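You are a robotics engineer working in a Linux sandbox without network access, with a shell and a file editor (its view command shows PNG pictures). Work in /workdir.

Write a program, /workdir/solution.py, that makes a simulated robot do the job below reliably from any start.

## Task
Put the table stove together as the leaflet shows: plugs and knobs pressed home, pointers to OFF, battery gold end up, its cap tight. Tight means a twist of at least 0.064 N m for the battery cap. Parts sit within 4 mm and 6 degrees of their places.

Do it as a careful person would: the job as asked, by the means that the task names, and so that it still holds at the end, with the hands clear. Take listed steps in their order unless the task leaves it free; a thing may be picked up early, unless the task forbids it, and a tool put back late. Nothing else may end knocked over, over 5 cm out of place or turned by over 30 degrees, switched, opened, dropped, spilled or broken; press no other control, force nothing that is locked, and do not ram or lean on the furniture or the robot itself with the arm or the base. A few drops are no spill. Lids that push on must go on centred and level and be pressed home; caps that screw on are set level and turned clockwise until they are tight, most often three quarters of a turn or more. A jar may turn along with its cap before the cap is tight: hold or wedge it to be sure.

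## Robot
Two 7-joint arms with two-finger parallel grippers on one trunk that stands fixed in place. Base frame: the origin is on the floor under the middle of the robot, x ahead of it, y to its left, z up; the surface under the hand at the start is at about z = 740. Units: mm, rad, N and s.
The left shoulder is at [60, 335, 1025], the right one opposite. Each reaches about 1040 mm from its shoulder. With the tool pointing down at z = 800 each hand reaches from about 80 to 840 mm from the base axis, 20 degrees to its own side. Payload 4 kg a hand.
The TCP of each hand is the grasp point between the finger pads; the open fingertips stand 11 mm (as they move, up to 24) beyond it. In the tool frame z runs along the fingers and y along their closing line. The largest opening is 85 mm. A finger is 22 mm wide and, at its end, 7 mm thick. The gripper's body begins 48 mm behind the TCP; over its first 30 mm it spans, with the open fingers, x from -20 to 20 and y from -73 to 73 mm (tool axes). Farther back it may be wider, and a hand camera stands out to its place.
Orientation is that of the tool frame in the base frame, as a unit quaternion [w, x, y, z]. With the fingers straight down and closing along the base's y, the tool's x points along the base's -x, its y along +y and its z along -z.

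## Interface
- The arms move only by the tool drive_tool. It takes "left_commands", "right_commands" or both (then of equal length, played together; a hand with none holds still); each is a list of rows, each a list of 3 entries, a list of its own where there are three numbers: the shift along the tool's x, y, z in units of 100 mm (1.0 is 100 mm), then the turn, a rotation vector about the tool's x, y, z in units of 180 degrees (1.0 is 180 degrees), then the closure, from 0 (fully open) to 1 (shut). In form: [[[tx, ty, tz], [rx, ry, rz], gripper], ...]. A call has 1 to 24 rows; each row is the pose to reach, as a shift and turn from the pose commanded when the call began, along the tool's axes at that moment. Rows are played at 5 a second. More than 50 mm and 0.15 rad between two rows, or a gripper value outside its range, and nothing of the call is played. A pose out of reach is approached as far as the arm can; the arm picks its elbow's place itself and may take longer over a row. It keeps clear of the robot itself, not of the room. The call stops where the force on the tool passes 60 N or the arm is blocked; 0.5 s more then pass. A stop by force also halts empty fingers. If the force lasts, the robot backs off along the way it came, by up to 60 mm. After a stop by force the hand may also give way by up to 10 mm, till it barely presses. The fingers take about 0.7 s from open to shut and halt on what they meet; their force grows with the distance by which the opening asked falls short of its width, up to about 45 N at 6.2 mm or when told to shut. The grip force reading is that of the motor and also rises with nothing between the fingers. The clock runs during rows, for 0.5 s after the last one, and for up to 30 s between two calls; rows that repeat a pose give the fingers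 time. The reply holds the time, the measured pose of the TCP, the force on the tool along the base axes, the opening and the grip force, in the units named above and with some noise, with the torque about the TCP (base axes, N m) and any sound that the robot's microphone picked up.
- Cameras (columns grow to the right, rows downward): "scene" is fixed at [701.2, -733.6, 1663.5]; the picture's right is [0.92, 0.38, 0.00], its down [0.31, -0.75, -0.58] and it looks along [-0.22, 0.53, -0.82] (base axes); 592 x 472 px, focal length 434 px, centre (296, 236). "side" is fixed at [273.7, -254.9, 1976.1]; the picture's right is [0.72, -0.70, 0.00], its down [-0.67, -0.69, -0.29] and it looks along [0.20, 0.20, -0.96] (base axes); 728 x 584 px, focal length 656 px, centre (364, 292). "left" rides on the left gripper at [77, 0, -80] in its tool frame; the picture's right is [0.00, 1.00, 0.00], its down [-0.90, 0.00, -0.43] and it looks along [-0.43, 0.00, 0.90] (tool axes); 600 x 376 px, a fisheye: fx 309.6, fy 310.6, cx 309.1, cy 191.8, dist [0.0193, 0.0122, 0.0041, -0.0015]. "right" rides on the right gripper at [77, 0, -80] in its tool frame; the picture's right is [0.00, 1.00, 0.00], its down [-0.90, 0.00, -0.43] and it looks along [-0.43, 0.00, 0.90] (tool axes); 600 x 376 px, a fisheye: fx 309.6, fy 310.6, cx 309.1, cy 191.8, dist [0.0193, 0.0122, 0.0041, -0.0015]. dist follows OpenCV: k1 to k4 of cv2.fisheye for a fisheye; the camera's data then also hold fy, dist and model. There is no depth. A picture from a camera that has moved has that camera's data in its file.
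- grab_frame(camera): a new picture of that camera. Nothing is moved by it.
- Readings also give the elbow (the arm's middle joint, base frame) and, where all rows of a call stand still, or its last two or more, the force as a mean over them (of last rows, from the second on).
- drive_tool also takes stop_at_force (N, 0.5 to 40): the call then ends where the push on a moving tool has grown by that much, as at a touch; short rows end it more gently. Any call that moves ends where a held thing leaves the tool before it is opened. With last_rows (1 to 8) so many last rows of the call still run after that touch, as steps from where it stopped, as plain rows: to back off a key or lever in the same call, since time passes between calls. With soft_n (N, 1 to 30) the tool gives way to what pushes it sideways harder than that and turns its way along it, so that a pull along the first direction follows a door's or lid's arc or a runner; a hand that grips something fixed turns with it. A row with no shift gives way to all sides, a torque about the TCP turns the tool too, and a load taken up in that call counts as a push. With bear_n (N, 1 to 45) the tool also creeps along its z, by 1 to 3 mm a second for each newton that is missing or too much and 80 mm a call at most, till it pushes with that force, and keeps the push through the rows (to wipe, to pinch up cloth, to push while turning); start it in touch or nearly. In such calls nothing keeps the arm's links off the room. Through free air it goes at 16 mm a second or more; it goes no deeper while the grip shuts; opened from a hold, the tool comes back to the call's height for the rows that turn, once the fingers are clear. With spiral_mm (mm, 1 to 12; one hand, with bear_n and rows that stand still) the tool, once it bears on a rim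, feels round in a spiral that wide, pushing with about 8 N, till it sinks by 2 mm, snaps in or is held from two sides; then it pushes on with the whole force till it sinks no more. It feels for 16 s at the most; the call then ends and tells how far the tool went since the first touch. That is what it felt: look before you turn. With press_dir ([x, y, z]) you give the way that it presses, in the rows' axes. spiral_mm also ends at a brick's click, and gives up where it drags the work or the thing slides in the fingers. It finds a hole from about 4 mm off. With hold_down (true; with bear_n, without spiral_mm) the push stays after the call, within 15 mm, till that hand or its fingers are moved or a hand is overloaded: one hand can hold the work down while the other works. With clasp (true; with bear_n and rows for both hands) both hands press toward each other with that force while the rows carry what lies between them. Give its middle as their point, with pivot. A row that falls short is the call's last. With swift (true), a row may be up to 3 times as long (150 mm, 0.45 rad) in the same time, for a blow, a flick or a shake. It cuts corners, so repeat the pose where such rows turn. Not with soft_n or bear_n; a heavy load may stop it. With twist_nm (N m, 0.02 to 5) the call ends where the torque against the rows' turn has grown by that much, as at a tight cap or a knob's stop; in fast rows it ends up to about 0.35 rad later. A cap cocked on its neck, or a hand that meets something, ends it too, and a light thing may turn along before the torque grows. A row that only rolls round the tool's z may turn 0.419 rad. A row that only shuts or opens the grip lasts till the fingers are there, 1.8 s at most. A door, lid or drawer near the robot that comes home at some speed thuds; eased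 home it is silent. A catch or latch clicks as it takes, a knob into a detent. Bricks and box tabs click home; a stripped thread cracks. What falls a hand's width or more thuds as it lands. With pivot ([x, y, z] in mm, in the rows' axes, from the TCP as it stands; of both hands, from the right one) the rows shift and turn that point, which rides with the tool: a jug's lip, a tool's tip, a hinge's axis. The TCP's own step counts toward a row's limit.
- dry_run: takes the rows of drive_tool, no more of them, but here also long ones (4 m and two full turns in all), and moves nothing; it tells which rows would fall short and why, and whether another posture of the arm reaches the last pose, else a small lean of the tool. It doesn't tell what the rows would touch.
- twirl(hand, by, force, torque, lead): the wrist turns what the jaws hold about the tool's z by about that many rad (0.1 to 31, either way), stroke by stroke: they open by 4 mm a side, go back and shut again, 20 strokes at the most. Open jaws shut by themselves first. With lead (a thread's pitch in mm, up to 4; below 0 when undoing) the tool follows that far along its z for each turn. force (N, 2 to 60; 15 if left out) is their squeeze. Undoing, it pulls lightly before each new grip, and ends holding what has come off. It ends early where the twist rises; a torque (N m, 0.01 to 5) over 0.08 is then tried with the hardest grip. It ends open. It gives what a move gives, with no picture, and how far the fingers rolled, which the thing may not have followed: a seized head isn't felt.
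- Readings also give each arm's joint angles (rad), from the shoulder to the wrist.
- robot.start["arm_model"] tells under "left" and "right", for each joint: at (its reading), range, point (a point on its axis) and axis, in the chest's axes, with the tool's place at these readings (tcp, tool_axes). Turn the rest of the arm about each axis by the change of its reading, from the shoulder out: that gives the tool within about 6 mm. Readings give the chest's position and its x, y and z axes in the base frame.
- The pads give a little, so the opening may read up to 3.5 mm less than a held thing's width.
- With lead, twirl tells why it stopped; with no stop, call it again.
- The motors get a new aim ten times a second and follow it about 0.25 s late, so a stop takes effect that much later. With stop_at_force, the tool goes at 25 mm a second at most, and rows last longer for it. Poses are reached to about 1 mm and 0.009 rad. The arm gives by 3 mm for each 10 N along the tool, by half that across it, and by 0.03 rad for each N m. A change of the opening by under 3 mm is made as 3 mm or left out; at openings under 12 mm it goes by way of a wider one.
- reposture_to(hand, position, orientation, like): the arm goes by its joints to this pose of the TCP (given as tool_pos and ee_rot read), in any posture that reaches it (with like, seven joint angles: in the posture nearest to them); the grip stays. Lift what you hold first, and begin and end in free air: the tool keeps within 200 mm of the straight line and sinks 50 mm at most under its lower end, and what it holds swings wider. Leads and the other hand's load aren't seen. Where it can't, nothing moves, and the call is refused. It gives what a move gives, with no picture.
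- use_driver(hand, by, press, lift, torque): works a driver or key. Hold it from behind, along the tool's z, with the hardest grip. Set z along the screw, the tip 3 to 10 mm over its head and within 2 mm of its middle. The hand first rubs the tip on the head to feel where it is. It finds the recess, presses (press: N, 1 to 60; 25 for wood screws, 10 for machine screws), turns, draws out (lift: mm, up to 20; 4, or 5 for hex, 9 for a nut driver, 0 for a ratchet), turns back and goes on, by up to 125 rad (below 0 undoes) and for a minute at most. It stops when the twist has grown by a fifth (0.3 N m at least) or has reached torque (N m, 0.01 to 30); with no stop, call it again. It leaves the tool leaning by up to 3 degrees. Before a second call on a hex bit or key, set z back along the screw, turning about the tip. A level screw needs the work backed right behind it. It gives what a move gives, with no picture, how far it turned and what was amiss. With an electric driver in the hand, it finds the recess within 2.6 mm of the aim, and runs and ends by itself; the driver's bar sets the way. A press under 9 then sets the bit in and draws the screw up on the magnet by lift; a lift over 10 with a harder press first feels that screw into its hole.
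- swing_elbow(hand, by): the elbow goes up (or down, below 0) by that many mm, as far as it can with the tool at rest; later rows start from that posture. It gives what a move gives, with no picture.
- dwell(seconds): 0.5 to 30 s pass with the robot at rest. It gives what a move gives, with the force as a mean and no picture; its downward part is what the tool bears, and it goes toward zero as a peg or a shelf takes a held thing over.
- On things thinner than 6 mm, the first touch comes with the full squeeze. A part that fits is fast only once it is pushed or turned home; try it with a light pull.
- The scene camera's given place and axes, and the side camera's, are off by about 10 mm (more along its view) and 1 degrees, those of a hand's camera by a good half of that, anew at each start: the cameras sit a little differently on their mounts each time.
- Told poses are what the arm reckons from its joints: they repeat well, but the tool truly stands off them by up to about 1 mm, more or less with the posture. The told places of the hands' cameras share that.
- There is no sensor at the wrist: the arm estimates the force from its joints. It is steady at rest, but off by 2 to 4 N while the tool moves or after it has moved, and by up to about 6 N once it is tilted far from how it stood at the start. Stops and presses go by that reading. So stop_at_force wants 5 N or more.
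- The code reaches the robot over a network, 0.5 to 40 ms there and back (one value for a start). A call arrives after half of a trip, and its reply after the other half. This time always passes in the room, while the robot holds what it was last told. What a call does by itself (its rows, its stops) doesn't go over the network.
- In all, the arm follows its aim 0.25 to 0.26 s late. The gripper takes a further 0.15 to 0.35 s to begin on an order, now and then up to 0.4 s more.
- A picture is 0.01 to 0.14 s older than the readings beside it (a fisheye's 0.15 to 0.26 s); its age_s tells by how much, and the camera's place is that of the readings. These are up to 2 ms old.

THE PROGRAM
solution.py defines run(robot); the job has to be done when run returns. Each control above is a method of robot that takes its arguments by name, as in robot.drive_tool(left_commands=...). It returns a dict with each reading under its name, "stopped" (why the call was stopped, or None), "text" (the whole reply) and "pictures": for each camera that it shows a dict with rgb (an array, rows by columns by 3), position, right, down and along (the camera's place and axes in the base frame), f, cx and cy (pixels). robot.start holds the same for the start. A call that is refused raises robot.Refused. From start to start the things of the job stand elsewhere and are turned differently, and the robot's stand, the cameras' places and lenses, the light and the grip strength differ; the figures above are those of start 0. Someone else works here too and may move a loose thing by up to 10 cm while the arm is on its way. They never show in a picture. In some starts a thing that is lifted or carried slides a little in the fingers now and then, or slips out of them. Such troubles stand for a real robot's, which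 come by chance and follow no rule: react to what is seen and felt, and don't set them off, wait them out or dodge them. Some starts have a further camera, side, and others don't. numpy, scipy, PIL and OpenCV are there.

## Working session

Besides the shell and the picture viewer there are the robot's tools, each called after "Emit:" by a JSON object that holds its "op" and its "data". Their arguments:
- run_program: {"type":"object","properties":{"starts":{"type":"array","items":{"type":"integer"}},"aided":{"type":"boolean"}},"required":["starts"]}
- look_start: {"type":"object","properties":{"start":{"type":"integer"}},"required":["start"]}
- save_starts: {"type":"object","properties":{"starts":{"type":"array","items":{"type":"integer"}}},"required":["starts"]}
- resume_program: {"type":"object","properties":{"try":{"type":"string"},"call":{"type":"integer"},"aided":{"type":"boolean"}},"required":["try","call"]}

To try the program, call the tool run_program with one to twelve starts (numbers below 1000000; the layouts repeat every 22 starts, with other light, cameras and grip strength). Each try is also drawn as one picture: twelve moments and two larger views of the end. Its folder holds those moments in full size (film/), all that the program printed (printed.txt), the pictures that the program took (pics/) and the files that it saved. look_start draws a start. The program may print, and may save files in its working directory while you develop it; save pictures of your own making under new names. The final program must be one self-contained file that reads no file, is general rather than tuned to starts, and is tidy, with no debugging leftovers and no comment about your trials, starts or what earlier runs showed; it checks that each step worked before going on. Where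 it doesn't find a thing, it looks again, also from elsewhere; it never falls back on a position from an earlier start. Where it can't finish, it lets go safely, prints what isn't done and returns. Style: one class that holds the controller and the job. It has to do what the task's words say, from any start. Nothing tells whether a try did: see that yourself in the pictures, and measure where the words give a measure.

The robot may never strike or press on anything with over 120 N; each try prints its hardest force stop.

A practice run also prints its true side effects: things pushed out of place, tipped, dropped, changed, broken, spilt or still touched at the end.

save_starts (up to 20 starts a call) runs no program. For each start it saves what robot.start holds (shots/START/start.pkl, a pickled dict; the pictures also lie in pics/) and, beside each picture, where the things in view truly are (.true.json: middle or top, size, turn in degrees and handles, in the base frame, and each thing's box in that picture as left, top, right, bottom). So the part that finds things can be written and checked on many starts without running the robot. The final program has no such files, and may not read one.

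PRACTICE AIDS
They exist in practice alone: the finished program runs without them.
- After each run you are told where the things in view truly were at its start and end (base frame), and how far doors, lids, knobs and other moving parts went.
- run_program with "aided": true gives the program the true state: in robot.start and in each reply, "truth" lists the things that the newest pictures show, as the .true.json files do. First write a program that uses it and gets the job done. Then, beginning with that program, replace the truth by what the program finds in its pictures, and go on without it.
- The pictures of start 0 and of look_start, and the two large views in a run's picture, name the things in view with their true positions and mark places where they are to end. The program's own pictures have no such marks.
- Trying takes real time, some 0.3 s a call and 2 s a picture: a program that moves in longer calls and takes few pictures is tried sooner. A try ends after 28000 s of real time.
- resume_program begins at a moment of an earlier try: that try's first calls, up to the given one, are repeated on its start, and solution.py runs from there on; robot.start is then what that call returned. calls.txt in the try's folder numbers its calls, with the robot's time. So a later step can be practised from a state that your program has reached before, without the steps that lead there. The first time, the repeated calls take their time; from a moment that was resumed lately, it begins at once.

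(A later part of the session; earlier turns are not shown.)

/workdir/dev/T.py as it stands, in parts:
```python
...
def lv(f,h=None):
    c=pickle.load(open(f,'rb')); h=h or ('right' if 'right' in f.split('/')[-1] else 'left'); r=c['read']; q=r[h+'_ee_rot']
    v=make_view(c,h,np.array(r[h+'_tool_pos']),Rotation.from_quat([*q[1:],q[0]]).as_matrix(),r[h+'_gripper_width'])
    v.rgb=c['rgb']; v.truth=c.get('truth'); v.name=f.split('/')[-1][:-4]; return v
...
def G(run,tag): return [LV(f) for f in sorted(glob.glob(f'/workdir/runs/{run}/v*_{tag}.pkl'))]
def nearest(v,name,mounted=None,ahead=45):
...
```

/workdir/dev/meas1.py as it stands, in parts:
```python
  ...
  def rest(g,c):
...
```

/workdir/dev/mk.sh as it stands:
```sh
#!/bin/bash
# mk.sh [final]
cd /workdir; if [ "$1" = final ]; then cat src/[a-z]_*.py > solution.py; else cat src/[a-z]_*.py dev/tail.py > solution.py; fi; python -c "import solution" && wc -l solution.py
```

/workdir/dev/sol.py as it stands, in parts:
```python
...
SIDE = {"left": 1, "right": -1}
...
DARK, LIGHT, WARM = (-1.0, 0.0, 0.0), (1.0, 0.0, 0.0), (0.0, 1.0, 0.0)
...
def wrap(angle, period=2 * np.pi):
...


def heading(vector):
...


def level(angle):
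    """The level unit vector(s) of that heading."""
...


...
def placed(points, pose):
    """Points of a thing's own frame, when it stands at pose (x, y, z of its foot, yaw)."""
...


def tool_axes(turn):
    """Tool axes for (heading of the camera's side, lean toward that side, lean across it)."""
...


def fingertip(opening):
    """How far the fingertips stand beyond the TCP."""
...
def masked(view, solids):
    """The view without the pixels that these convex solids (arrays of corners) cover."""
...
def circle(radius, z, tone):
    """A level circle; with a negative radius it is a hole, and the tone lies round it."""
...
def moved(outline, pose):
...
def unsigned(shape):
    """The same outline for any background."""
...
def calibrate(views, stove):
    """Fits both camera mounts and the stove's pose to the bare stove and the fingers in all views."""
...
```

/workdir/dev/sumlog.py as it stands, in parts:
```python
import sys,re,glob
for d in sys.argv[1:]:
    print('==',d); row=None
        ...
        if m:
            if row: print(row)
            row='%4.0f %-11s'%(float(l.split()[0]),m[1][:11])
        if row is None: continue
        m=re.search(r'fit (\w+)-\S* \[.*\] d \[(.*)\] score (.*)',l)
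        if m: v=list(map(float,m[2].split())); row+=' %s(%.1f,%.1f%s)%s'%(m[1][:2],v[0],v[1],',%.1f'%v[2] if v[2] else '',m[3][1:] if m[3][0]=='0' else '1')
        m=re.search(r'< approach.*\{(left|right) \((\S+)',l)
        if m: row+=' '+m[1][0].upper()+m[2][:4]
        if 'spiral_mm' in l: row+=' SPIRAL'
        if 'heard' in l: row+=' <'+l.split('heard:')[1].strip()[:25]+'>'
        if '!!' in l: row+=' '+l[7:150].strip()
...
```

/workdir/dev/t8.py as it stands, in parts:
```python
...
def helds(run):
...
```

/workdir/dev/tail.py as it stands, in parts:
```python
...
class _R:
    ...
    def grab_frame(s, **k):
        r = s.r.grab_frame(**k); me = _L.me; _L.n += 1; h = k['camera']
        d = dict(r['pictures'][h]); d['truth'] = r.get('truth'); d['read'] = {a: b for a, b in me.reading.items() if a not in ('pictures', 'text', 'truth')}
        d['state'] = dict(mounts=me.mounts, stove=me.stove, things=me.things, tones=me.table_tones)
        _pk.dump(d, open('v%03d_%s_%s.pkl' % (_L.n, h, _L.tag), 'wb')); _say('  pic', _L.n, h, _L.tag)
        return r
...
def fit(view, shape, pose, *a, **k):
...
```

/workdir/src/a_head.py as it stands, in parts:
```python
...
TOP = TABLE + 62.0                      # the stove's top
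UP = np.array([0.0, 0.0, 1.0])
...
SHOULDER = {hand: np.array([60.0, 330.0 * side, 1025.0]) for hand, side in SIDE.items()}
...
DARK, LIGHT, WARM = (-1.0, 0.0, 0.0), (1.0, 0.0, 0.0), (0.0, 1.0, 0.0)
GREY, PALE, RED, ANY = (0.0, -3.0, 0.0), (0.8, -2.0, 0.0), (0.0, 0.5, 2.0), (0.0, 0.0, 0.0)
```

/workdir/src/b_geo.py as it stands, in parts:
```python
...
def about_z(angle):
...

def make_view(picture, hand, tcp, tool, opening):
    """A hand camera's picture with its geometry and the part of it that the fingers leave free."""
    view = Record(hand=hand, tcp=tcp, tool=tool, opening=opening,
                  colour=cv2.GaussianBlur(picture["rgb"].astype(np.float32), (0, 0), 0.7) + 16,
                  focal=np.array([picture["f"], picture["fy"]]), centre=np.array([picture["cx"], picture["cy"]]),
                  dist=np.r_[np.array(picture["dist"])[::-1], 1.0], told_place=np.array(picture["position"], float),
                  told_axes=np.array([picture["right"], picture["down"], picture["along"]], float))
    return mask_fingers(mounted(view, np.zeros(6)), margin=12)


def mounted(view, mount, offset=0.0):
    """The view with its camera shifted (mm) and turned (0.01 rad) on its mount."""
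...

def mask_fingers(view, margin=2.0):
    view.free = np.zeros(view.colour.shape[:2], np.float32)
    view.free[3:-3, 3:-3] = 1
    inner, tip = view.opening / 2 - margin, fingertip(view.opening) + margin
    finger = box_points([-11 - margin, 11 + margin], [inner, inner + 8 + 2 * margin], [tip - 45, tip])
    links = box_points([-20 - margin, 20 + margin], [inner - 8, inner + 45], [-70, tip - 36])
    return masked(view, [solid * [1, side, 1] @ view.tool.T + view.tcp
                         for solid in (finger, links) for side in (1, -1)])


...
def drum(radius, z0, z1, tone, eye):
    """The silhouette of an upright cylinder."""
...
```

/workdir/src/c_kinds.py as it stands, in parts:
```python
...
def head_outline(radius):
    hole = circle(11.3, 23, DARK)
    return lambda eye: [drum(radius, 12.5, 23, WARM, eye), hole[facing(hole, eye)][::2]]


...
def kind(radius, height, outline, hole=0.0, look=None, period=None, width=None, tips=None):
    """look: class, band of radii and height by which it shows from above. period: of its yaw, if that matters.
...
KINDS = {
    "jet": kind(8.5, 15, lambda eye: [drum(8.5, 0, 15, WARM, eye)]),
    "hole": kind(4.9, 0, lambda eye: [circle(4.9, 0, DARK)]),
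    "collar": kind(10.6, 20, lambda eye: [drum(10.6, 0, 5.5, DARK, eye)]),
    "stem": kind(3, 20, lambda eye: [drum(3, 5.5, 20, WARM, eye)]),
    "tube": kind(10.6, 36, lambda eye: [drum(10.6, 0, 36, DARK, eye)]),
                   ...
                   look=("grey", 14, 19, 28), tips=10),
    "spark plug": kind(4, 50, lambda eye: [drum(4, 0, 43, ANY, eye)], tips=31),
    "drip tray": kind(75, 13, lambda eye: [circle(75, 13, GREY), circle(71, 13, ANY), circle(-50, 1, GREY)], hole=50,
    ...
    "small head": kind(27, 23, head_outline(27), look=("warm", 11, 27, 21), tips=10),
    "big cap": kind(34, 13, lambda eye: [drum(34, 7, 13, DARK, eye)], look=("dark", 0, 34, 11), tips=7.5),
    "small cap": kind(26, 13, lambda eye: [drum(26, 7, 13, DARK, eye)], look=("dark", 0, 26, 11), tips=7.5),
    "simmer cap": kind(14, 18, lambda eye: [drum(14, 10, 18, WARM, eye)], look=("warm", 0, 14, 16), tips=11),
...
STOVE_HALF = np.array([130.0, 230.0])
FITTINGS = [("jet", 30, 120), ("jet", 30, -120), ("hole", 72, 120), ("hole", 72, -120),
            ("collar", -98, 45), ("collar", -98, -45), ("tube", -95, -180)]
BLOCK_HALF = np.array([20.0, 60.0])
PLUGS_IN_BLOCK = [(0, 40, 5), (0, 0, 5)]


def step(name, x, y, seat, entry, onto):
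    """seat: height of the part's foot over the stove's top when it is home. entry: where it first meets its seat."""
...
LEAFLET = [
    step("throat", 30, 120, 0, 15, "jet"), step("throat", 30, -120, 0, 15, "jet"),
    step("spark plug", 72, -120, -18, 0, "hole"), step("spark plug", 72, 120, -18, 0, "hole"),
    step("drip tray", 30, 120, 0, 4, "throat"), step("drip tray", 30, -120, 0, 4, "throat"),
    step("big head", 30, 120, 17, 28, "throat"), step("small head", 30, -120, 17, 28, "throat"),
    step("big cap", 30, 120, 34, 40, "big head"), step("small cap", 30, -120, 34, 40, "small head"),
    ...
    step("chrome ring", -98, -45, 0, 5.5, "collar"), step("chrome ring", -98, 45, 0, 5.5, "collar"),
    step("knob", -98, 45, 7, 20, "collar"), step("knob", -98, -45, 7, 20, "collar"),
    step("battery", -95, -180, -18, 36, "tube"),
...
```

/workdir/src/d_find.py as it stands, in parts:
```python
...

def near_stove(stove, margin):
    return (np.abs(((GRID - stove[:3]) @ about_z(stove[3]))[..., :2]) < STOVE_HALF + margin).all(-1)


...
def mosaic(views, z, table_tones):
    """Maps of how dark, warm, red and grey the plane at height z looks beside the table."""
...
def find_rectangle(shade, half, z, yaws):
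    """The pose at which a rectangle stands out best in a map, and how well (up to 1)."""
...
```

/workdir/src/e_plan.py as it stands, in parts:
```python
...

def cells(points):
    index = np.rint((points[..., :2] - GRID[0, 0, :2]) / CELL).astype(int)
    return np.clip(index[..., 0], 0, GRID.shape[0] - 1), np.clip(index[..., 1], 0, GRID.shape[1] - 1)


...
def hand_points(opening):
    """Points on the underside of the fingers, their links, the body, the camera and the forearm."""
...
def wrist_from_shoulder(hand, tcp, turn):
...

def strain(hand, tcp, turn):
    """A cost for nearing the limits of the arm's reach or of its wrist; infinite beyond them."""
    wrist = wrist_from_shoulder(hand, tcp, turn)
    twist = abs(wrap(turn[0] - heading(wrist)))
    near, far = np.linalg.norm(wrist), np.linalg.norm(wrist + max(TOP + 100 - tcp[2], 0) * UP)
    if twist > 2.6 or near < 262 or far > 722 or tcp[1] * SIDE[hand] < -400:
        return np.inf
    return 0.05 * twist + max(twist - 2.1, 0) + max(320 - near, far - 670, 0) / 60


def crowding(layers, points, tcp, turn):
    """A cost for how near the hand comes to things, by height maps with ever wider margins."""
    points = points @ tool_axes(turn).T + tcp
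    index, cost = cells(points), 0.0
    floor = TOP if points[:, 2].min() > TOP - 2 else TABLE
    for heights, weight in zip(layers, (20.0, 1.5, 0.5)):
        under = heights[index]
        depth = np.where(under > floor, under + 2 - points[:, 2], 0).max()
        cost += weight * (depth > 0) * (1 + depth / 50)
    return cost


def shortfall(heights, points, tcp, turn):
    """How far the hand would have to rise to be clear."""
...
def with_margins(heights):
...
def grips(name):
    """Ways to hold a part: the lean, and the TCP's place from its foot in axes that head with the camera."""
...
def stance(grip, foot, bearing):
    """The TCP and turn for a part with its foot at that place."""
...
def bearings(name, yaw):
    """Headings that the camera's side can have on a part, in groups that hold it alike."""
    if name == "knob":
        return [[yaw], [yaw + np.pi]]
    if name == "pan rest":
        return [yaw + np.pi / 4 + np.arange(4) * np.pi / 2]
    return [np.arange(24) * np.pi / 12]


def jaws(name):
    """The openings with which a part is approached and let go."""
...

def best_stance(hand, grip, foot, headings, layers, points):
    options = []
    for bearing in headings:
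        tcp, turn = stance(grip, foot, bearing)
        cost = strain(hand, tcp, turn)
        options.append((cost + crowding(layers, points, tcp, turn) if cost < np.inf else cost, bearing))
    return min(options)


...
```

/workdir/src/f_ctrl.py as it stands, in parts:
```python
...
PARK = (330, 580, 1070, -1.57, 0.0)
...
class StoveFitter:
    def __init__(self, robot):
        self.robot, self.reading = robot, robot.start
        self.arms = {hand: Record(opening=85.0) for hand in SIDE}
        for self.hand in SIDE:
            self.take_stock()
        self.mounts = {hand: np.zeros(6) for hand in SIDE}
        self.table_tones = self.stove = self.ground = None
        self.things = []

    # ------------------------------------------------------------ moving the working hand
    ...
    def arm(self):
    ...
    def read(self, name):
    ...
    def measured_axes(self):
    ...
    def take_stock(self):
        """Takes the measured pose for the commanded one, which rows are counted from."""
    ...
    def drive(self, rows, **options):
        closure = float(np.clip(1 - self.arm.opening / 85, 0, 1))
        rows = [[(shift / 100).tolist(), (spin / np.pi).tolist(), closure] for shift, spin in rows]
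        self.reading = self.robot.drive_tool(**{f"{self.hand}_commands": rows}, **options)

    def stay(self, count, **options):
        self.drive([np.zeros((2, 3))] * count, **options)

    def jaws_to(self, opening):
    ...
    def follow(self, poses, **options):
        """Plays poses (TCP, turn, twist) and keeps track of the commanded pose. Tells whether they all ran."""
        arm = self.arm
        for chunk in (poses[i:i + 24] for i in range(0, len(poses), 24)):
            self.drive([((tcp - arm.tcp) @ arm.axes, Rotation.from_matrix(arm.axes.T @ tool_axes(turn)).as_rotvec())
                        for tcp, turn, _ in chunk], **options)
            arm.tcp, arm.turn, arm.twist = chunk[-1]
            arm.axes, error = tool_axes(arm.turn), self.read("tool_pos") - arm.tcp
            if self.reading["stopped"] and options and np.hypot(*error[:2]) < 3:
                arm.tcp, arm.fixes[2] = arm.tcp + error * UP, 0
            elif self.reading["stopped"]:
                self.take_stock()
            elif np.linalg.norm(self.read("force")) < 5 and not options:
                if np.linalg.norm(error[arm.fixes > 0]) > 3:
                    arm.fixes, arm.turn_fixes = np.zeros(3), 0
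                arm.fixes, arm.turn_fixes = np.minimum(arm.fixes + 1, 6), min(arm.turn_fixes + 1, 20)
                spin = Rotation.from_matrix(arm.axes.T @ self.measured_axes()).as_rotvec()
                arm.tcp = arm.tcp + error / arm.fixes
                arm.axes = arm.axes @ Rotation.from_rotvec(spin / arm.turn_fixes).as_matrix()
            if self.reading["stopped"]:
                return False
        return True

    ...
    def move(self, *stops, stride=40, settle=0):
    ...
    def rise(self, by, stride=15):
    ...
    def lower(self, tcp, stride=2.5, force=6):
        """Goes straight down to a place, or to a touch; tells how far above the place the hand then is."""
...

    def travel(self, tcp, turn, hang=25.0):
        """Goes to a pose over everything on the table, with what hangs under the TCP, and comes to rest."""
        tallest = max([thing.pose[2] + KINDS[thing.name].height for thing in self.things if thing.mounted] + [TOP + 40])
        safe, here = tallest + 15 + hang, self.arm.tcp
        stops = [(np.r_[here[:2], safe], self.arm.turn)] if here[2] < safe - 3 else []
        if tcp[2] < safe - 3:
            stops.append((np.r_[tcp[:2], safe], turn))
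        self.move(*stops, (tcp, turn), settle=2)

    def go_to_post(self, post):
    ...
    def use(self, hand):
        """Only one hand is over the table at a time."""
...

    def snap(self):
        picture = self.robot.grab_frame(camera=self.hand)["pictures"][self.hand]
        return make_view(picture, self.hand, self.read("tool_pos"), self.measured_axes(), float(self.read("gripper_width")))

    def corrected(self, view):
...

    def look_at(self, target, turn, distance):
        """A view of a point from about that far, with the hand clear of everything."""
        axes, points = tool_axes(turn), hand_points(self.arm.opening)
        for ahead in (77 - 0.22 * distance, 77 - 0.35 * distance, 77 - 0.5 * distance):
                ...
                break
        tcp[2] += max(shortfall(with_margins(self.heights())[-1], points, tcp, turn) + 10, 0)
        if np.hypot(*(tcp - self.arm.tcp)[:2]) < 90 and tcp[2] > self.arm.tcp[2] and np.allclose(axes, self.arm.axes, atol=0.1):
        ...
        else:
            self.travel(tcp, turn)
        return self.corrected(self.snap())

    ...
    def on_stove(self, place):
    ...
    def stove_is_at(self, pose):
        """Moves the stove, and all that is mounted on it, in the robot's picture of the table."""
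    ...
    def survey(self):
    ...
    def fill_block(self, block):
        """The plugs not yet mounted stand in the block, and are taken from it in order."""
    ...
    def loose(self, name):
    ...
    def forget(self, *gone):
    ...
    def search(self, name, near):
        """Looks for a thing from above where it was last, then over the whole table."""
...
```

View /workdir/tmp/a.png

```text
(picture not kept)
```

```bash
cd /workdir/dev; cat > t10.py <<'EOF'
from T import *
A0=np.array([[0,1,0],[-.9026,0,-.4305],[-.4305,0,.9026]])
for s in (17,25):
  for v in G(f'017_start{s}','approach-*')[:12]:
    tool=v.told_axes.T@A0; d=v.told_place-v.tcp
    print(v.hand[0],v.tcp.round(),'az %.1f'%heading(v.tool[:,0]),'rot',Rotation.from_matrix(v.tool.T@tool).as_rotvec()*1000,'off',d@v.tool,'world',d-v.tool@[76.9,0,-80])
EOF
python t10.py
```

```text
l [687.  81. 828.] az -0.3 rot [-0.68  2.05 -1.99] off [ 76.33  -0.78 -80.05] world [-0.35  0.9  -0.06]
r [ 784. -150.  800.] az 0.3 rot [ 0.6   0.7  -0.04] off [ 76.65   0.37 -80.03] world [-0.13 -0.42 -0.07]
r [307. 130. 859.] az 1.0 rot [-0.68 -0.4   0.29] off [ 76.76  -0.11 -80.31] world [-0.17 -0.07  0.31]
l [294. 177. 860.] az -0.5 rot [-0.1   0.02 -1.59] off [ 76.07  -0.6  -79.97] world [-0.42  0.93 -0.04]
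l [363. 587. 886.] az 1.0 rot [0.23 1.29 0.84] off [ 77.4   -0.47 -80.44] world [-0.26  0.73  0.25]
l [ 403. -320.  890.] az -2.1 rot [-0.47 -1.32 -1.84] off [ 76.29   0.64 -80.09] world [-0.24  0.84 -0.14]
l [740. 198. 809.] az -0.3 rot [ 1.01  0.34 -2.38] off [ 76.43  -0.74 -80.15] world [-0.28  0.84  0.06]
l [752.  26. 797.] az -0.5 rot [ 1.22  0.86 -3.01] off [ 75.96  -0.5  -80.37] world [-0.62  0.94 -0.02]
l [683. 364. 825.] az -0.0 rot [-0.6   0.32 -0.56] off [ 76.5   -0.87 -80.  ] world [-0.4   0.87 -0.04]
r [ 709. -251.  816.] az 0.3 rot [ 0.11  0.36 -0.16] off [ 76.5    0.39 -80.15] world [-0.3  -0.48  0.11]
r [ 703. -162.  805.] az 0.3 rot [-0.27  0.04 -2.21] off [ 76.79  -0.01 -80.4 ] world [-0.22 -0.05  0.34]
l [630. 552. 921.] az 1.1 rot [ 0.07  1.02 -1.52] off [ 77.38  -0.71 -80.08] world [-0.4   0.76  0.08]
l [690. 127. 834.] az -0.3 rot [3.5  1.11 1.3 ] off [ 76.74  -1.03 -79.62] world [ 0.15  1.03 -0.39]
r [ 683. -123.  834.] az 0.0 rot [1.72 1.64 0.5 ] off [ 76.55  -0.23 -80.02] world [-0.35  0.23 -0.02]
r [341.  44. 859.] az 1.0 rot [-1.58  2.26  1.56] off [ 76.64  -0.21 -80.07] world [-0.31 -0.12  0.07]
l [332.  99. 857.] az -0.8 rot [1.97 0.26 0.38] off [ 76.1   -1.07 -79.8 ] world [ 0.19  1.33 -0.19]
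l [346. 495. 887.] az 0.8 rot [0.93 1.27 2.82] off [ 78.01  -0.61 -80.13] world [ 0.34  1.22 -0.08]
l [ 369. -327.  888.] az -2.1 rot [-0.11 -0.47  3.01] off [ 75.82   0.23 -80.24] world [0.28 1.09 0.14]
l [707. 246. 824.] az -0.0 rot [ 2.06  0.54 -0.1 ] off [ 77.3   -1.19 -80.02] world [0.4  1.19 0.06]
r [ 777. -188.  805.] az 0.3 rot [ 1.31  2.27 -0.15] off [ 77.    -0.06 -80.43] world [-0.04  0.05  0.44]
l [810. 399. 798.] az 0.0 rot [1.54 3.06 2.39] off [ 76.87  -0.88 -79.95] world [-0.01  0.88 -0.06]
l [ 382. -155.  819.] az -1.0 rot [1.57 0.12 1.6 ] off [ 76.49  -0.97 -80.07] world [0.63 0.84 0.08]
l [769. 235. 804.] az 0.0 rot [1.61 3.4  2.45] off [ 77.11  -0.97 -80.04] world [0.18 0.97 0.09]
l [594. 547. 922.] az 0.9 rot [0.63 2.28 0.77] off [ 77.97  -0.49 -79.68] world [ 0.25  1.15 -0.31]
```

```bash
cd /workdir/src && python - <<'EOF'
def sub(f,*pairs):
    s=open(f).read()
    for a,b in pairs:
        assert a in s,(f,a); s=s.replace(a,b)
    open(f,'w').write(s)
sub('b_geo.py',("def make_view(picture, hand, tcp, tool, opening):","def make_view(picture, hand, tcp, tool, opening, lever):"),
('''that the fingers leave free."""
''','''that the fingers leave free.
    lever: from the TCP to the camera, in the camera's axes."""
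    axes = camera_axes(picture)
'''),
('''1.0], told_place=np.array(picture["position"], float),
                  told_axes=np.array([picture["right"], picture["down"], picture["along"]], float))''','''1.0], told_place=tcp + lever @ axes, told_axes=axes)'''),
("def make_view(",'''def camera_axes(picture):
    return np.array([picture["right"], picture["down"], picture["along"]], float)


def make_view('''),
("[-20 - margin, 20 + margin], [inner - 8, inner + 45]","[-16 - margin, 16 + margin], [inner, inner + 45]"),("margin=2.0","margin=1.0"))
sub('f_ctrl.py',('''        return make_view(picture, self.hand, self.read("tool_pos"), self.measured_axes(), float(self.read("gripper_width")))''',
'''        tcp = self.read("tool_pos")
        lever = self.levers.setdefault(self.hand, camera_axes(picture) @ (picture["position"] - tcp))
        return make_view(picture, self.hand, tcp, self.measured_axes(), float(self.read("gripper_width")), lever)'''),
("self.mounts = {hand: np.zeros(6) for hand in SIDE}","self.levers, self.mounts = {}, {hand: np.zeros(6) for hand in SIDE}"))
sub('c_kinds.py',("drum(radius, 12.5,","drum(radius, 11.5,"),("drum(34, 7,","drum(34, 6.3,"),("drum(26, 7,","drum(26, 6.3,"))
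sub('../dev/T.py',("r[h+'_gripper_width'])","r[h+'_gripper_width'],c.get('state',{}).get('levers',{}).get(h,np.array([0,-34.97,-105.3])))"))
sub('../dev/tail.py',("dict(mounts=me.mounts,","dict(levers=me.levers, mounts=me.mounts,"))
EOF
cat >> ../dev/T.py <<'EOF'
def recal(run):
    V=G(run,'survey-'); st=G(run,'aim-throat')[0].state['stove']; return calibrate([mask_fingers(v,12) for v in V],st)
EOF
cat > ../dev/sub.py <<'EOF'
def sub(f,*pairs):
    f=f if f.startswith('/') else '/workdir/src/'+f
    s=open(f).read()
    for a,b in pairs:
        assert a in s,(f,a); s=s.replace(a,b)
    open(f,'w').write(s)
def span(f,a,b,new):
    f='/workdir/src/'+f; s=open(f).read(); i=s.index(a); j=s.index(b,i) if b else len(s); open(f,'w').write(s[:i]+new+s[j:])
EOF
cd ../dev; cat > t11.py <<'EOF'
from t8 import *
R={}
for s in (17,25,38):
  M,st=recal(f'017_start{s}'); print(M,st)
  for n,v,p,az in helds(f'017_start{s}'):
    v=mask_fingers(mounted(v,M[v.hand])); sh=unsigned(KINDS[n].outline); a,sa=fit(v,sh,p,(0,1),(9,5,3,2))
    R.setdefault(n,[]).append('(%.1f %.1f|%.2f)'%(*((a-p)[:3]@about_z(az))[:2],sa))
    if n=='knob':
        b=nearest(v,'collar').pose
        print(sorted([(round(float(fit(v,lambda e:[drum(r,z0,h,t,e)],b,(0,1),(9,5,3,2))[1]),2),r,z0,h,t) for r in(2.7,3) for z0 in (5.5,9) for h in(13,15,17,19) for t in (WARM,(.5,1,0))])[::-1][:4])
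for n in R: print(n,*R[n])
EOF
python t11.py
```

```text
{'left': array([ 1.32, -5.46, 13.39, -1.01, -0.42,  1.18]), 'right': array([ 2.84, -3.29,  3.04,  0.14,  0.29,  0.46])} [530.44  89.73 802.    -0.02]
{'left': array([-0.95, -5.62, -4.84,  0.35,  0.57,  0.13]), 'right': array([ 1.33, -0.39, -6.8 ,  0.67, -0.  , -1.27])} [556.56 114.71 802.    -0.  ]
[(0.97, 3, 9, 13, (0.5, 1, 0)), (0.97, 2.7, 5.5, 15, (0.5, 1, 0)), (0.96, 2.7, 9, 19, (0.5, 1, 0)), (0.96, 2.7, 9, 17, (0.5, 1, 0))]
[(0.83, 2.7, 9, 13, (0.5, 1, 0)), (0.81, 2.7, 9, 19, (0.5, 1, 0)), (0.8, 2.7, 5.5, 17, (0.5, 1, 0)), (0.79, 3, 5.5, 13, (0.5, 1, 0))]
{'left': array([ 3.81,  1.43, -4.04, -0.19, -0.11, -0.05]), 'right': array([ 3.87, -1.8 , -6.53, -0.88, -0.23, -0.77])} [502.25 -13.4  802.     0.02]
[(0.97, 2.7, 9, 15, (0.5, 1, 0)), (0.97, 2.7, 5.5, 13, (0.5, 1, 0)), (0.95, 2.7, 9, 17, (0.5, 1, 0)), (0.93, 2.7, 5.5, 15, (0.5, 1, 0))]
[(0.93, 2.7, 9, 15, (0.5, 1, 0)), (0.93, 2.7, 9, 13, (0.5, 1, 0)), (0.92, 2.7, 5.5, 13, (0.5, 1, 0)), (0.88, 3, 9, 13, (0.5, 1, 0))]
throat (-0.4 0.3|0.63) (-0.3 0.1|0.68) (-0.8 0.4|0.71) (0.5 -0.0|0.76) (-0.2 -0.7|0.61) (0.5 0.4|0.56)
spark plug (-1.0 0.6|0.65) (-0.5 -0.6|0.62) (-1.0 0.3|0.62) (-1.1 0.0|0.57) (0.7 0.1|0.64) (-0.6 -0.3|0.64)
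drip tray (0.7 1.0|0.37) (-2.8 -0.8|0.49) (2.4 2.7|0.33) (-3.0 -2.3|0.49) (-3.0 3.1|0.39) (-3.4 4.0|0.36)
big head (-0.7 0.0|0.71) (-1.4 0.1|0.80) (-0.5 0.1|0.86)
small head (-0.0 0.0|0.41) (-0.9 0.2|0.55) (-0.4 -0.1|0.76)
big cap (-0.0 0.1|0.49) (-0.7 -0.3|0.56) (-1.1 0.0|0.72)
small cap (-0.8 0.1|0.90) (-0.5 0.0|0.77) (-0.2 -0.2|0.41)
simmer cap (0.1 -0.1|0.98) (-1.6 0.1|0.95) (-1.1 -0.0|0.96)
pan rest (-2.4 0.1|0.50) (0.2 -0.0|0.51) (-0.9 -0.4|0.50) (-0.0 -0.6|0.41)
chrome ring (-0.5 0.2|0.84) (-1.0 0.0|0.88) (-1.1 -0.1|0.78) (-0.7 -0.1|0.76)
knob (-2.3 0.1|0.87) (0.2 0.1|0.86) (0.2 -0.0|0.88) (0.0 -0.0|0.88)
battery (-1.2 -0.7|0.79) (-0.4 0.3|0.78)
battery cap (-1.1 -0.0|0.62) (2.0 -0.0|0.51)
```

```bash
cd /workdir/dev && python - <<'EOF'
from sub import *
sub('c_kinds.py',('kind(3, 20, lambda eye: [drum(3, 5.5, 20, WARM, eye)])','kind(3, 15, lambda eye: [drum(2.8, 7, 14.5, GOLD, eye)])'),
 ('"collar": kind(10.6, 20,','"collar": kind(10.6, 6,'),
 ('("collar", -98, -45), ("tube"','("collar", -98, -45), ("stem", -98, 45), ("stem", -98, -45), ("tube"'),
 ('7, 20, "collar")','7, 15, "stem")'),('drum(4, 0, 43,','drum(4, 0, 44,'))
sub('a_head.py',("GREY, PALE, RED, ANY = (0.0, -3.0, 0.0), (0.8, -2.0, 0.0), (0.0, 0.5, 2.0)","GREY, PALE, GOLD, ANY = (0.0, -3.0, 0.0), (0.8, -2.0, 0.0), (0.5, 1.0, 0.0)"))
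span('e_plan.py','def strain(','def crowding(','''def strain(hand, tcp, turn):
    """A cost for nearing the limits of the arm's reach, its wrist or the other arm; infinite beyond them."""
    wrist = wrist_from_shoulder(hand, tcp, turn)
    twist = abs(wrap(turn[0] - heading(wrist)))
    near, far = np.linalg.norm(wrist), np.linalg.norm(wrist + max(TOP + 100 - tcp[2], 0) * UP)
    across = -SIDE[hand] * (wrist + SHOULDER[hand])[1]
    if twist > 2.6 or near < 262 or far > 722 or across > 320 or wrist[0] < min(140 + 0.5 * across, 280):
        return np.inf
    return 0.05 * twist + max(twist - 2.1, 0) + max(320 - near, far - 670, 0) / 60 + max(across - 100, 0) / 250


''')
span('e_plan.py','def best_stance(',None,'''def best_stance(hand, grip, foot, headings, layers, points, failed=()):
    """The least cost at which a hand holds a part with its foot at that place, and the heading for it."""
    options = []
    for bearing in headings:
        tcp, turn = stance(grip, foot, bearing)
        cost = strain(hand, tcp, turn) + sum(abs(wrap(bearing - other)) < 0.5 for other in failed)
        options.append((cost + crowding(layers, points, tcp, turn) if cost < np.inf else cost, bearing))
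    return min(options)


def plan_grip(part, seat, heights, busy_hand, failed):
    """The hand, grip and headings that take a part and set it on its seat with the most room to spare."""
    layers, best = with_margins(heights), Record(cost=np.inf)
    taking, leaving = [hand_points(opening) for opening in jaws(part.name)]
    for grip in grips(part.name):
        for hand in SIDE:
            cost, own = grip.cost + 0.3 * (hand != busy_hand), [other for other in failed if other.hand == hand]
            for here, there in zip(bearings(part.name, part.pose[3]), bearings(part.name, seat[3])):
                if cost >= best.cost:
                    continue
                take_cost, take = best_stance(hand, grip, part.pose, here, layers, taking, [g.take for g in own])
                leave_cost, leave = best_stance(hand, grip, seat, there, layers, leaving, [g.leave for g in own])
                if cost + take_cost + leave_cost < best.cost:
                    best = Record(hand=hand, lean=grip.lean, offset=grip.offset, take=take, leave=leave,
                                  cost=cost + take_cost + leave_cost)
    return best
''')
sub('f_ctrl.py',('''            if self.reading["stopped"] and options and np.hypot(*error[:2]) < 3:''','''            if "out of reach" in self.reading["text"]:
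                self.take_stock()
                raise RuntimeError(f"a pose was out of the {self.hand} hand's reach")
            if self.reading["stopped"] and options and np.hypot(*error[:2]) < 3:'''),
('''rows}, **options)
''','''rows}, **options)
        sounds = self.reading["text"].partition("heard:")[2]
        self.snapped = self.snapped or "snap" in sounds or "click" in sounds
'''),
("        self.things = []\n","        self.things, self.held, self.snapped = [], None, False\n"),
("def snap(","def picture("),("self.snap()","self.picture()"),
("tcp[2] += max(shortfall(with_margins(self.heights())[-1], points, tcp, turn) + 10, 0)","tcp[2] = max(tcp[2], self.clear_height(tcp, turn))"),
("axes, points = tool_axes(turn), hand_points(self.arm.opening)","axes = tool_axes(turn)"),
("    def look_at(",'''    def clear_height(self, tcp, turn):
        """The TCP's height at which the hand is over all that is known there, and over any loose part."""
        heights = np.maximum(with_margins(self.heights())[-1], TOP)
        return tcp[2] + shortfall(heights, hand_points(self.arm.opening), tcp, turn) + 10

    def look_at('''))
EOF
cat > ../src/g_job.py <<'EOF'

    def find_stove_again(self):
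        """Looks at the whole stove from high up, in case it has been moved."""
        views = []
        for y in (-100, 100):
            view = self.look_at(np.r_[self.stove[0], y + 60 * SIDE[self.hand], TOP], self.arm.turn, 330)
            views.append(self.without_load(view))
        grey = mosaic(views, TOP, self.table_tones)["grey"]
        pose, _ = find_rectangle(grey, STOVE_HALF, TOP, self.stove[3] + np.arange(-0.45, 0.46, 0.03))
        pose, score = max((fit(view, stove_outline, pose, (0, 1, 3), (12, 6, 3, 2)) for view in views), key=lambda r: r[1])
        if score > 0.25:
            self.stove_is_at(pose)

    # ------------------------------------------------------------ taking a part

    def approach(self, step, failed):
        """Brings a hand over a part for this step and measures the part there; gives it and the grip for it."""
        name, near = step.name, None
        for _ in range(6):
            if near is not None or not self.loose(name):
                self.search(name, near)
            seat, parts = self.on_stove(step.place), self.loose(name)
            part = parts[0] if name == "spark plug" else max(parts, key=lambda thing: thing.pose[1] * step.place[1])
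            below = [thing for thing in self.things
                     if thing.mounted and np.hypot(*(thing.pose - seat)[:2]) < 5 and not KINDS[thing.name].hole]
            seat[2] = max(seat[2], step.entry - KINDS[name].tips)
            grip = plan_grip(part, seat, self.heights(part, *below), self.hand, failed)
            if grip.cost == np.inf:
                raise RuntimeError(f"the {name} is out of reach")
            self.use(grip.hand)
            self.arm.opening = max(jaws(name)[0], 30)
            sign = self.loose("block")[0] if name == "spark plug" else part
            shape, before = KINDS[sign.name], sign.pose
            view = self.look_at(before[:3] + 10 * UP, stance(grip, before, grip.take)[1], max(165, 3 * shape.radius))
            sign.pose, score = locate(view, shape.outline, before, shape.period)
            near = None if score > 0.4 else before
            if near is None and np.linalg.norm((sign.pose - before)[:2]) < 6:
                if sign is part:
                    grip.take += sign.pose[3] - before[3]
                else:
                    self.fill_block(sign)
                    part = self.loose(name)[0]
                if self.still_there(sign, *stance(grip, part.pose, grip.take)):
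                    return part, grip
                near = before
            if near is not None:
                self.forget(sign)
        raise RuntimeError(f"the {name} could not be made out")

    def still_there(self, thing, tcp, turn):
        """A last look from right above the place of the grip."""
        high = max(self.arm.tcp[2], self.clear_height(tcp, turn))
        self.move((np.r_[self.arm.tcp[:2], high], self.arm.turn), (np.r_[tcp[:2], high], turn), stride=25, settle=2)
        pose, score = locate(self.corrected(self.picture()), KINDS[thing.name].outline, thing.pose)
        return score > 0.3 and np.linalg.norm(pose - thing.pose) < 3.5

    def take(self, part, grip):
        tcp, _ = stance(grip, part.pose, grip.take)
        self.arm.opening = jaws(part.name)[0]
        short = self.lower(tcp, stride=5, force=8)
        if short > 3:
            raise RuntimeError(f"the fingers met something {short:.0f} mm above their place on the {part.name}")
        width = self.jaws_to(0)
        if abs(width - KINDS[part.name].width) > 3:
            raise RuntimeError(f"the jaws shut to {width:.1f} mm on the {part.name}")
        grip.offset = grip.offset + (self.read("tool_pos") - tcp) * UP
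        self.held, self.snapped = Record(part=part, grip=grip), False
        self.rise(24, stride=8)

    def holding(self):
        return self.held is not None and abs(self.read("gripper_width") - KINDS[self.held.part.name].width) < 3

    def in_hand(self):
        """Where the held part is if it has not slid, with the yaw of its seat."""
        return np.r_[self.read("tool_pos") - about_z(self.arm.turn[0]) @ self.held.grip.offset, self.stove[3]]

    def without_load(self, view):
        if self.held is None or KINDS[self.held.part.name].hole:
            return view
        shape = KINDS[self.held.part.name]
        hull = np.vstack([circle(shape.radius + 2, z, ANY)[:, :3] for z in (0, shape.height)])
        return masked(view, [placed(hull, self.in_hand())])

    # ------------------------------------------------------------ mounting it

    def aim(self, step):
        """Carries the part beside its seat, looks at both, and gives the TCP and turn that put it home."""
        shape, grip = KINDS[step.name], self.held.grip
        for first in True, False:
            seat = self.on_stove(step.place)
            tcp, turn = stance(grip, seat, grip.leave)
            back = 0 if shape.hole else 32 + 0.6 * shape.radius + 30 * np.sin(turn[1])
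            self.travel(tcp + (self.tallest() + 15 - seat[2]) * UP - back * level(turn[0]), turn)
            if not self.holding():
                raise RuntimeError(f"the {step.name} slipped out of the fingers")
            view = self.corrected(self.picture())
            base = min((thing for thing in self.things if thing.name == step.onto and thing.mounted),
                       key=lambda thing: np.linalg.norm((thing.pose - seat)[:2]))
            pose, score = locate(self.without_load(view), KINDS[step.onto].outline, base.pose)
            if score > 0.4:
                self.stove_is_at(self.stove + pose - base.pose)
                break
            if first:
                self.find_stove_again()
        self.held_pose(view)
        return stance(grip, self.on_stove(step.place), grip.leave)

    def held_pose(self, view):
        pose, score = locate(view, unsigned(KINDS[self.held.part.name].outline), self.in_hand())
        return (pose - self.in_hand())[:3] @ about_z(self.arm.turn[0]), score

    def seat(self, step):
        """Lowers the part onto its seat, and feels for the way in if it lands on the rim."""
        depth = step.entry - TOP - step.place[2]
        enough = depth - min(0.55 * depth, 13)
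        for _ in range(3):
            home, turn = self.aim(step)
            start = home + (depth + (36 if KINDS[step.name].hole else 10)) * UP
            self.move((np.r_[home[:2], self.arm.tcp[2]], turn), (start, turn), stride=20)
            self.lower(home - 6 * UP)
            if self.holding() and self.read("tool_pos")[2] - home[2] > enough:
                self.stay(3, bear_n=8, spiral_mm=4)
                self.take_stock()
            if not self.holding():
                raise RuntimeError(f"the {step.name} slipped out of the fingers")
            if self.read("tool_pos")[2] - home[2] <= enough:
                return
        raise RuntimeError(f"the {step.name} did not go onto its seat")

    def let_go(self):
        name, self.held = self.held.part.name, None
        self.jaws_to(jaws(name)[1])
        self.rise(KINDS[name].height - KINDS[name].tips + 12, stride=10)

    def over(self, part, opening, tips):
        """Brings the upright hand over a mounted part; gives the TCP that has the fingertips at that height on it."""
        grip = Record(lean=(0, 0), offset=(tips + fingertip(opening)) * UP)
        layers, points = with_margins(self.heights(part)), hand_points(opening)
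        cost, bearing = best_stance(self.hand, grip, part.pose, self.arm.turn[:1], layers, points)
        if cost > 1.5:
            options = [(*best_stance(hand, grip, part.pose, ALL_ROUND, layers, points), hand) for hand in SIDE]
            _, bearing, hand = min(options, key=lambda option: option[0] + (option[2] != self.hand))
            self.use(hand)
        tcp, turn = stance(grip, part.pose, bearing)
        above = tcp + (KINDS[part.name].height - tips + 14) * UP
        self.arm.opening = opening
        if cost > 1.5:
            self.travel(above, turn)
        else:
            self.move((above, turn), settle=3)
        return tcp

    def push_down(self):
        """Pushes harder step by step until something snaps, giving way sideways so that the stove stays put."""
        sag = -0.2 * level(heading(self.arm.tcp - SHOULDER[self.hand]))
        gone, force = np.zeros(3), np.zeros(3)
        while force[2] < 51 and gone[2] > -54 and not self.snapped:
            shift = 0.2 * force * [1, 1, 0] + 3 * (sag - UP)
            self.drive([(shift @ self.arm.axes, np.zeros(3))] * 3)
            if self.reading["stopped"]:
                return self.take_stock()
            gone, force = gone + shift, self.read("force")
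        self.drive([(-gone @ self.arm.axes * k / 4, np.zeros(3)) for k in range(1, 5)])

    def pinch_pin(self, plug):
        """Shuts the jaws on a plug's pin, so that they can push on its shoulder without sliding off."""
        self.lower(self.over(plug, 16, 47.5), stride=4)
        for _ in range(4):
            width = self.jaws_to(0)
            if 0.7 < width < 5:
                return
            self.jaws_to(16)
            self.rise(3 if width > 5 else -3)
        raise RuntimeError("the spark plug is not in its hole")

    def press(self, part):
        """Presses a plug or a knob home."""
        for _ in range(3):
            if self.snapped:
                return
            if part.name == "spark plug":
                self.pinch_pin(part)
                self.lower(self.arm.tcp - 8 * UP)
            elif not 4 < self.lower(self.over(part, 0, KINDS[part.name].height) - 8 * UP) < 14:
                raise RuntimeError(f"the {part.name} is not on its seat")
            self.push_down()
            self.jaws_to(16)
            self.rise(25)
        if not self.snapped:
            print(f"A {part.name} was pressed hard but was not heard to snap home.")

    def tighten(self, cap):
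        """Turns the battery cap clockwise until the wrist feels it tight, and feels that it has gone down."""
        for _ in range(3):
            self.lower(self.over(cap, 42, 5), stride=5, force=8)
            tight = any(self.twirl(by=24, torque=0.12, lead=2) for _ in range(3))
            self.rise(30)
            height = self.lower(self.over(cap, 0, KINDS[cap.name].height) - 14 * UP) - 14
            self.rise(20)
            if tight and height < -THREAD / 2:
                cap.pose[2] -= THREAD
                return
            if tight:                                   # cocked on its neck: undo it and start again
                self.lower(self.over(cap, 42, 5), stride=5, force=8)
                self.twirl(by=-4, lead=-2)
                self.rise(30)
        raise RuntimeError("the battery cap did not get tight")

    def twirl(self, **how):
        self.reading = self.robot.twirl(hand=self.hand, force=20, **how)
        tight = "torque" in (self.reading["stopped"] or "")
        self.take_stock()
        self.jaws_to(42)
        return tight

    def inspect(self, part):
        """Checks by sight, if need be from two sides, that a part is on its seat."""
        shape = KINDS[part.name]
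        target = part.pose[:3] + shape.height * UP * (not shape.hole)
        for turn in self.arm.turn, np.array([self.arm.turn[0] - np.copysign(1.2, self.arm.twist), 0, 0]):
            view = self.look_at(target, turn, max(150, 3 * shape.radius))
            pose, score = fit(view, unsigned(shape.outline), part.pose, (0, 1, 3) if shape.period else (0, 1))
            if score > 0.33 and np.linalg.norm((pose - part.pose)[:2]) < 3 and abs(pose[3] - part.pose[3]) < 0.1:
                return
        raise RuntimeError(f"the {part.name} is not seen on its seat")

    def mount(self, step):
        """One step of the leaflet, with fresh tries after a mishap."""
        failed = []
        for _ in range(5):
            part = None
            try:
                part, grip = self.approach(step, failed)
                failed.append(grip)
                self.take(part, grip)
                self.seat(step)
                self.let_go()
                part.pose, part.mounted = self.on_stove(step.place), True
                if part.name in ("spark plug", "knob"):
                    self.press(part)
                elif part.name == "battery cap":
                    self.tighten(part)
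                return self.inspect(part)
            except (RuntimeError, self.robot.Refused) as mishap:
                print(f"Mishap: {mishap}.")
                if part is None and not self.loose(step.name):
                    raise
                self.recover(part)
        raise RuntimeError(f"the {step.name} could not be mounted")

    def recover(self, part):
        """Frees the hand after a mishap, and looks for a part that has got away."""
        near = self.arm.tcp
        astray = part is not None and (part.mounted or (self.held is not None and not self.holding()))
        self.free_hand()
        if astray:
            self.forget(part)
            self.search(part.name, near)

    def free_hand(self):
        """Puts a held part back where it was taken, and lifts the empty hand."""
        if self.holding():
            tcp, turn = stance(self.held.grip, self.held.part.pose, self.held.grip.take)
            self.travel(tcp + 30 * UP, turn)
            self.lower(tcp - 3 * UP)
            self.let_go()
        else:
            self.held = None
            self.jaws_to(min(self.read("gripper_width") + 10, 85))
            self.rise(max(self.clear_height(self.arm.tcp, self.arm.turn) - self.arm.tcp[2], 5))

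    def assemble(self):
        steps = list(LEAFLET)
        try:
            self.survey()
            while steps:
                self.mount(steps[0])
                steps.pop(0)
            print("The stove is put together.")
        except (RuntimeError, self.robot.Refused) as mishap:
            print(f"Stopped, since {mishap}. Not done: {', '.join(step.name for step in steps)}.")
        self.go_to_post(PARK)


def run(robot):
    StoveFitter(robot).assemble()
EOF
python - <<'EOF'
from sub import *
span('f_ctrl.py','    def travel(','        stops = [','''    def tallest(self):
        return max([thing.pose[2] + KINDS[thing.name].height for thing in self.things if thing.mounted] + [TOP + 40])

    def travel(self, tcp, turn):
        """Goes to a pose with the hand and its load over everything on the table, and comes to rest."""
        safe, here = self.tallest() + 15 + (self.held.grip.offset[2] if self.held else 25), self.arm.tcp
''')
sub('d_find.py',('def near_stove(','''def locate(view, shape, pose, with_yaw=False):
    """Fits an outline that may be some mm from where it is expected."""
    return fit(view, shape, pose, (0, 1, 3) if with_yaw else (0, 1), (9, 5, 3, 2))


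def near_stove('''))
sub('e_plan.py',("return [np.arange(24) * np.pi / 12]","return [ALL_ROUND]"),("def cells(","ALL_ROUND = np.arange(24) * np.pi / 12\n\n\ndef cells("))
sub('c_kinds.py',("PLUGS_IN_BLOCK = [(0, 40, 5), (0, 0, 5)]\n","PLUGS_IN_BLOCK = [(0, 40, 5), (0, 0, 5)]\nTHREAD = 5.7                            # how far the battery cap goes down as it is screwed on\n"))
sub('/workdir/dev/sumlog.py',("        if m: v=list","        if m and m[1]!='held_pose': v=list"),("        if 'spiral_mm'","        m=re.search(r'< held_pose +\\(\\[(.*)\\] (.*)\\)',l)\n        if m: v=list(map(float,m[1].split())); row+=' H(%.1f,%.1f)%s'%(v[0],v[1],m[2][1:])\n        if '> find_stove' in l: row+=' STOVE'\n        if 'spiral_mm'"),
 ("if row: print(row)","if row: out(row)"),("    print(row)\n","    out(row)\n"),("for d in sys.argv[1:]:","ALL='-a' in sys.argv\ndef out(r):\n    h=[abs(float(x)) for x in re.findall(r'H\\((\\S+?),',r)]\n    if ALL or re.search(r'!!|SEARCH|SPIRAL|STOVE|thud|crack|\\[stop',r) or max(h+[0])>(4.5 if 'tray' in r else 2.5): print(r)\nfor d in [a for a in sys.argv[1:] if a[0]!='-']:"),(".strip()[:25]",".split('|')[0].strip()[:25]"))
EOF
./mk.sh
```

```text
1254 solution.py
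```

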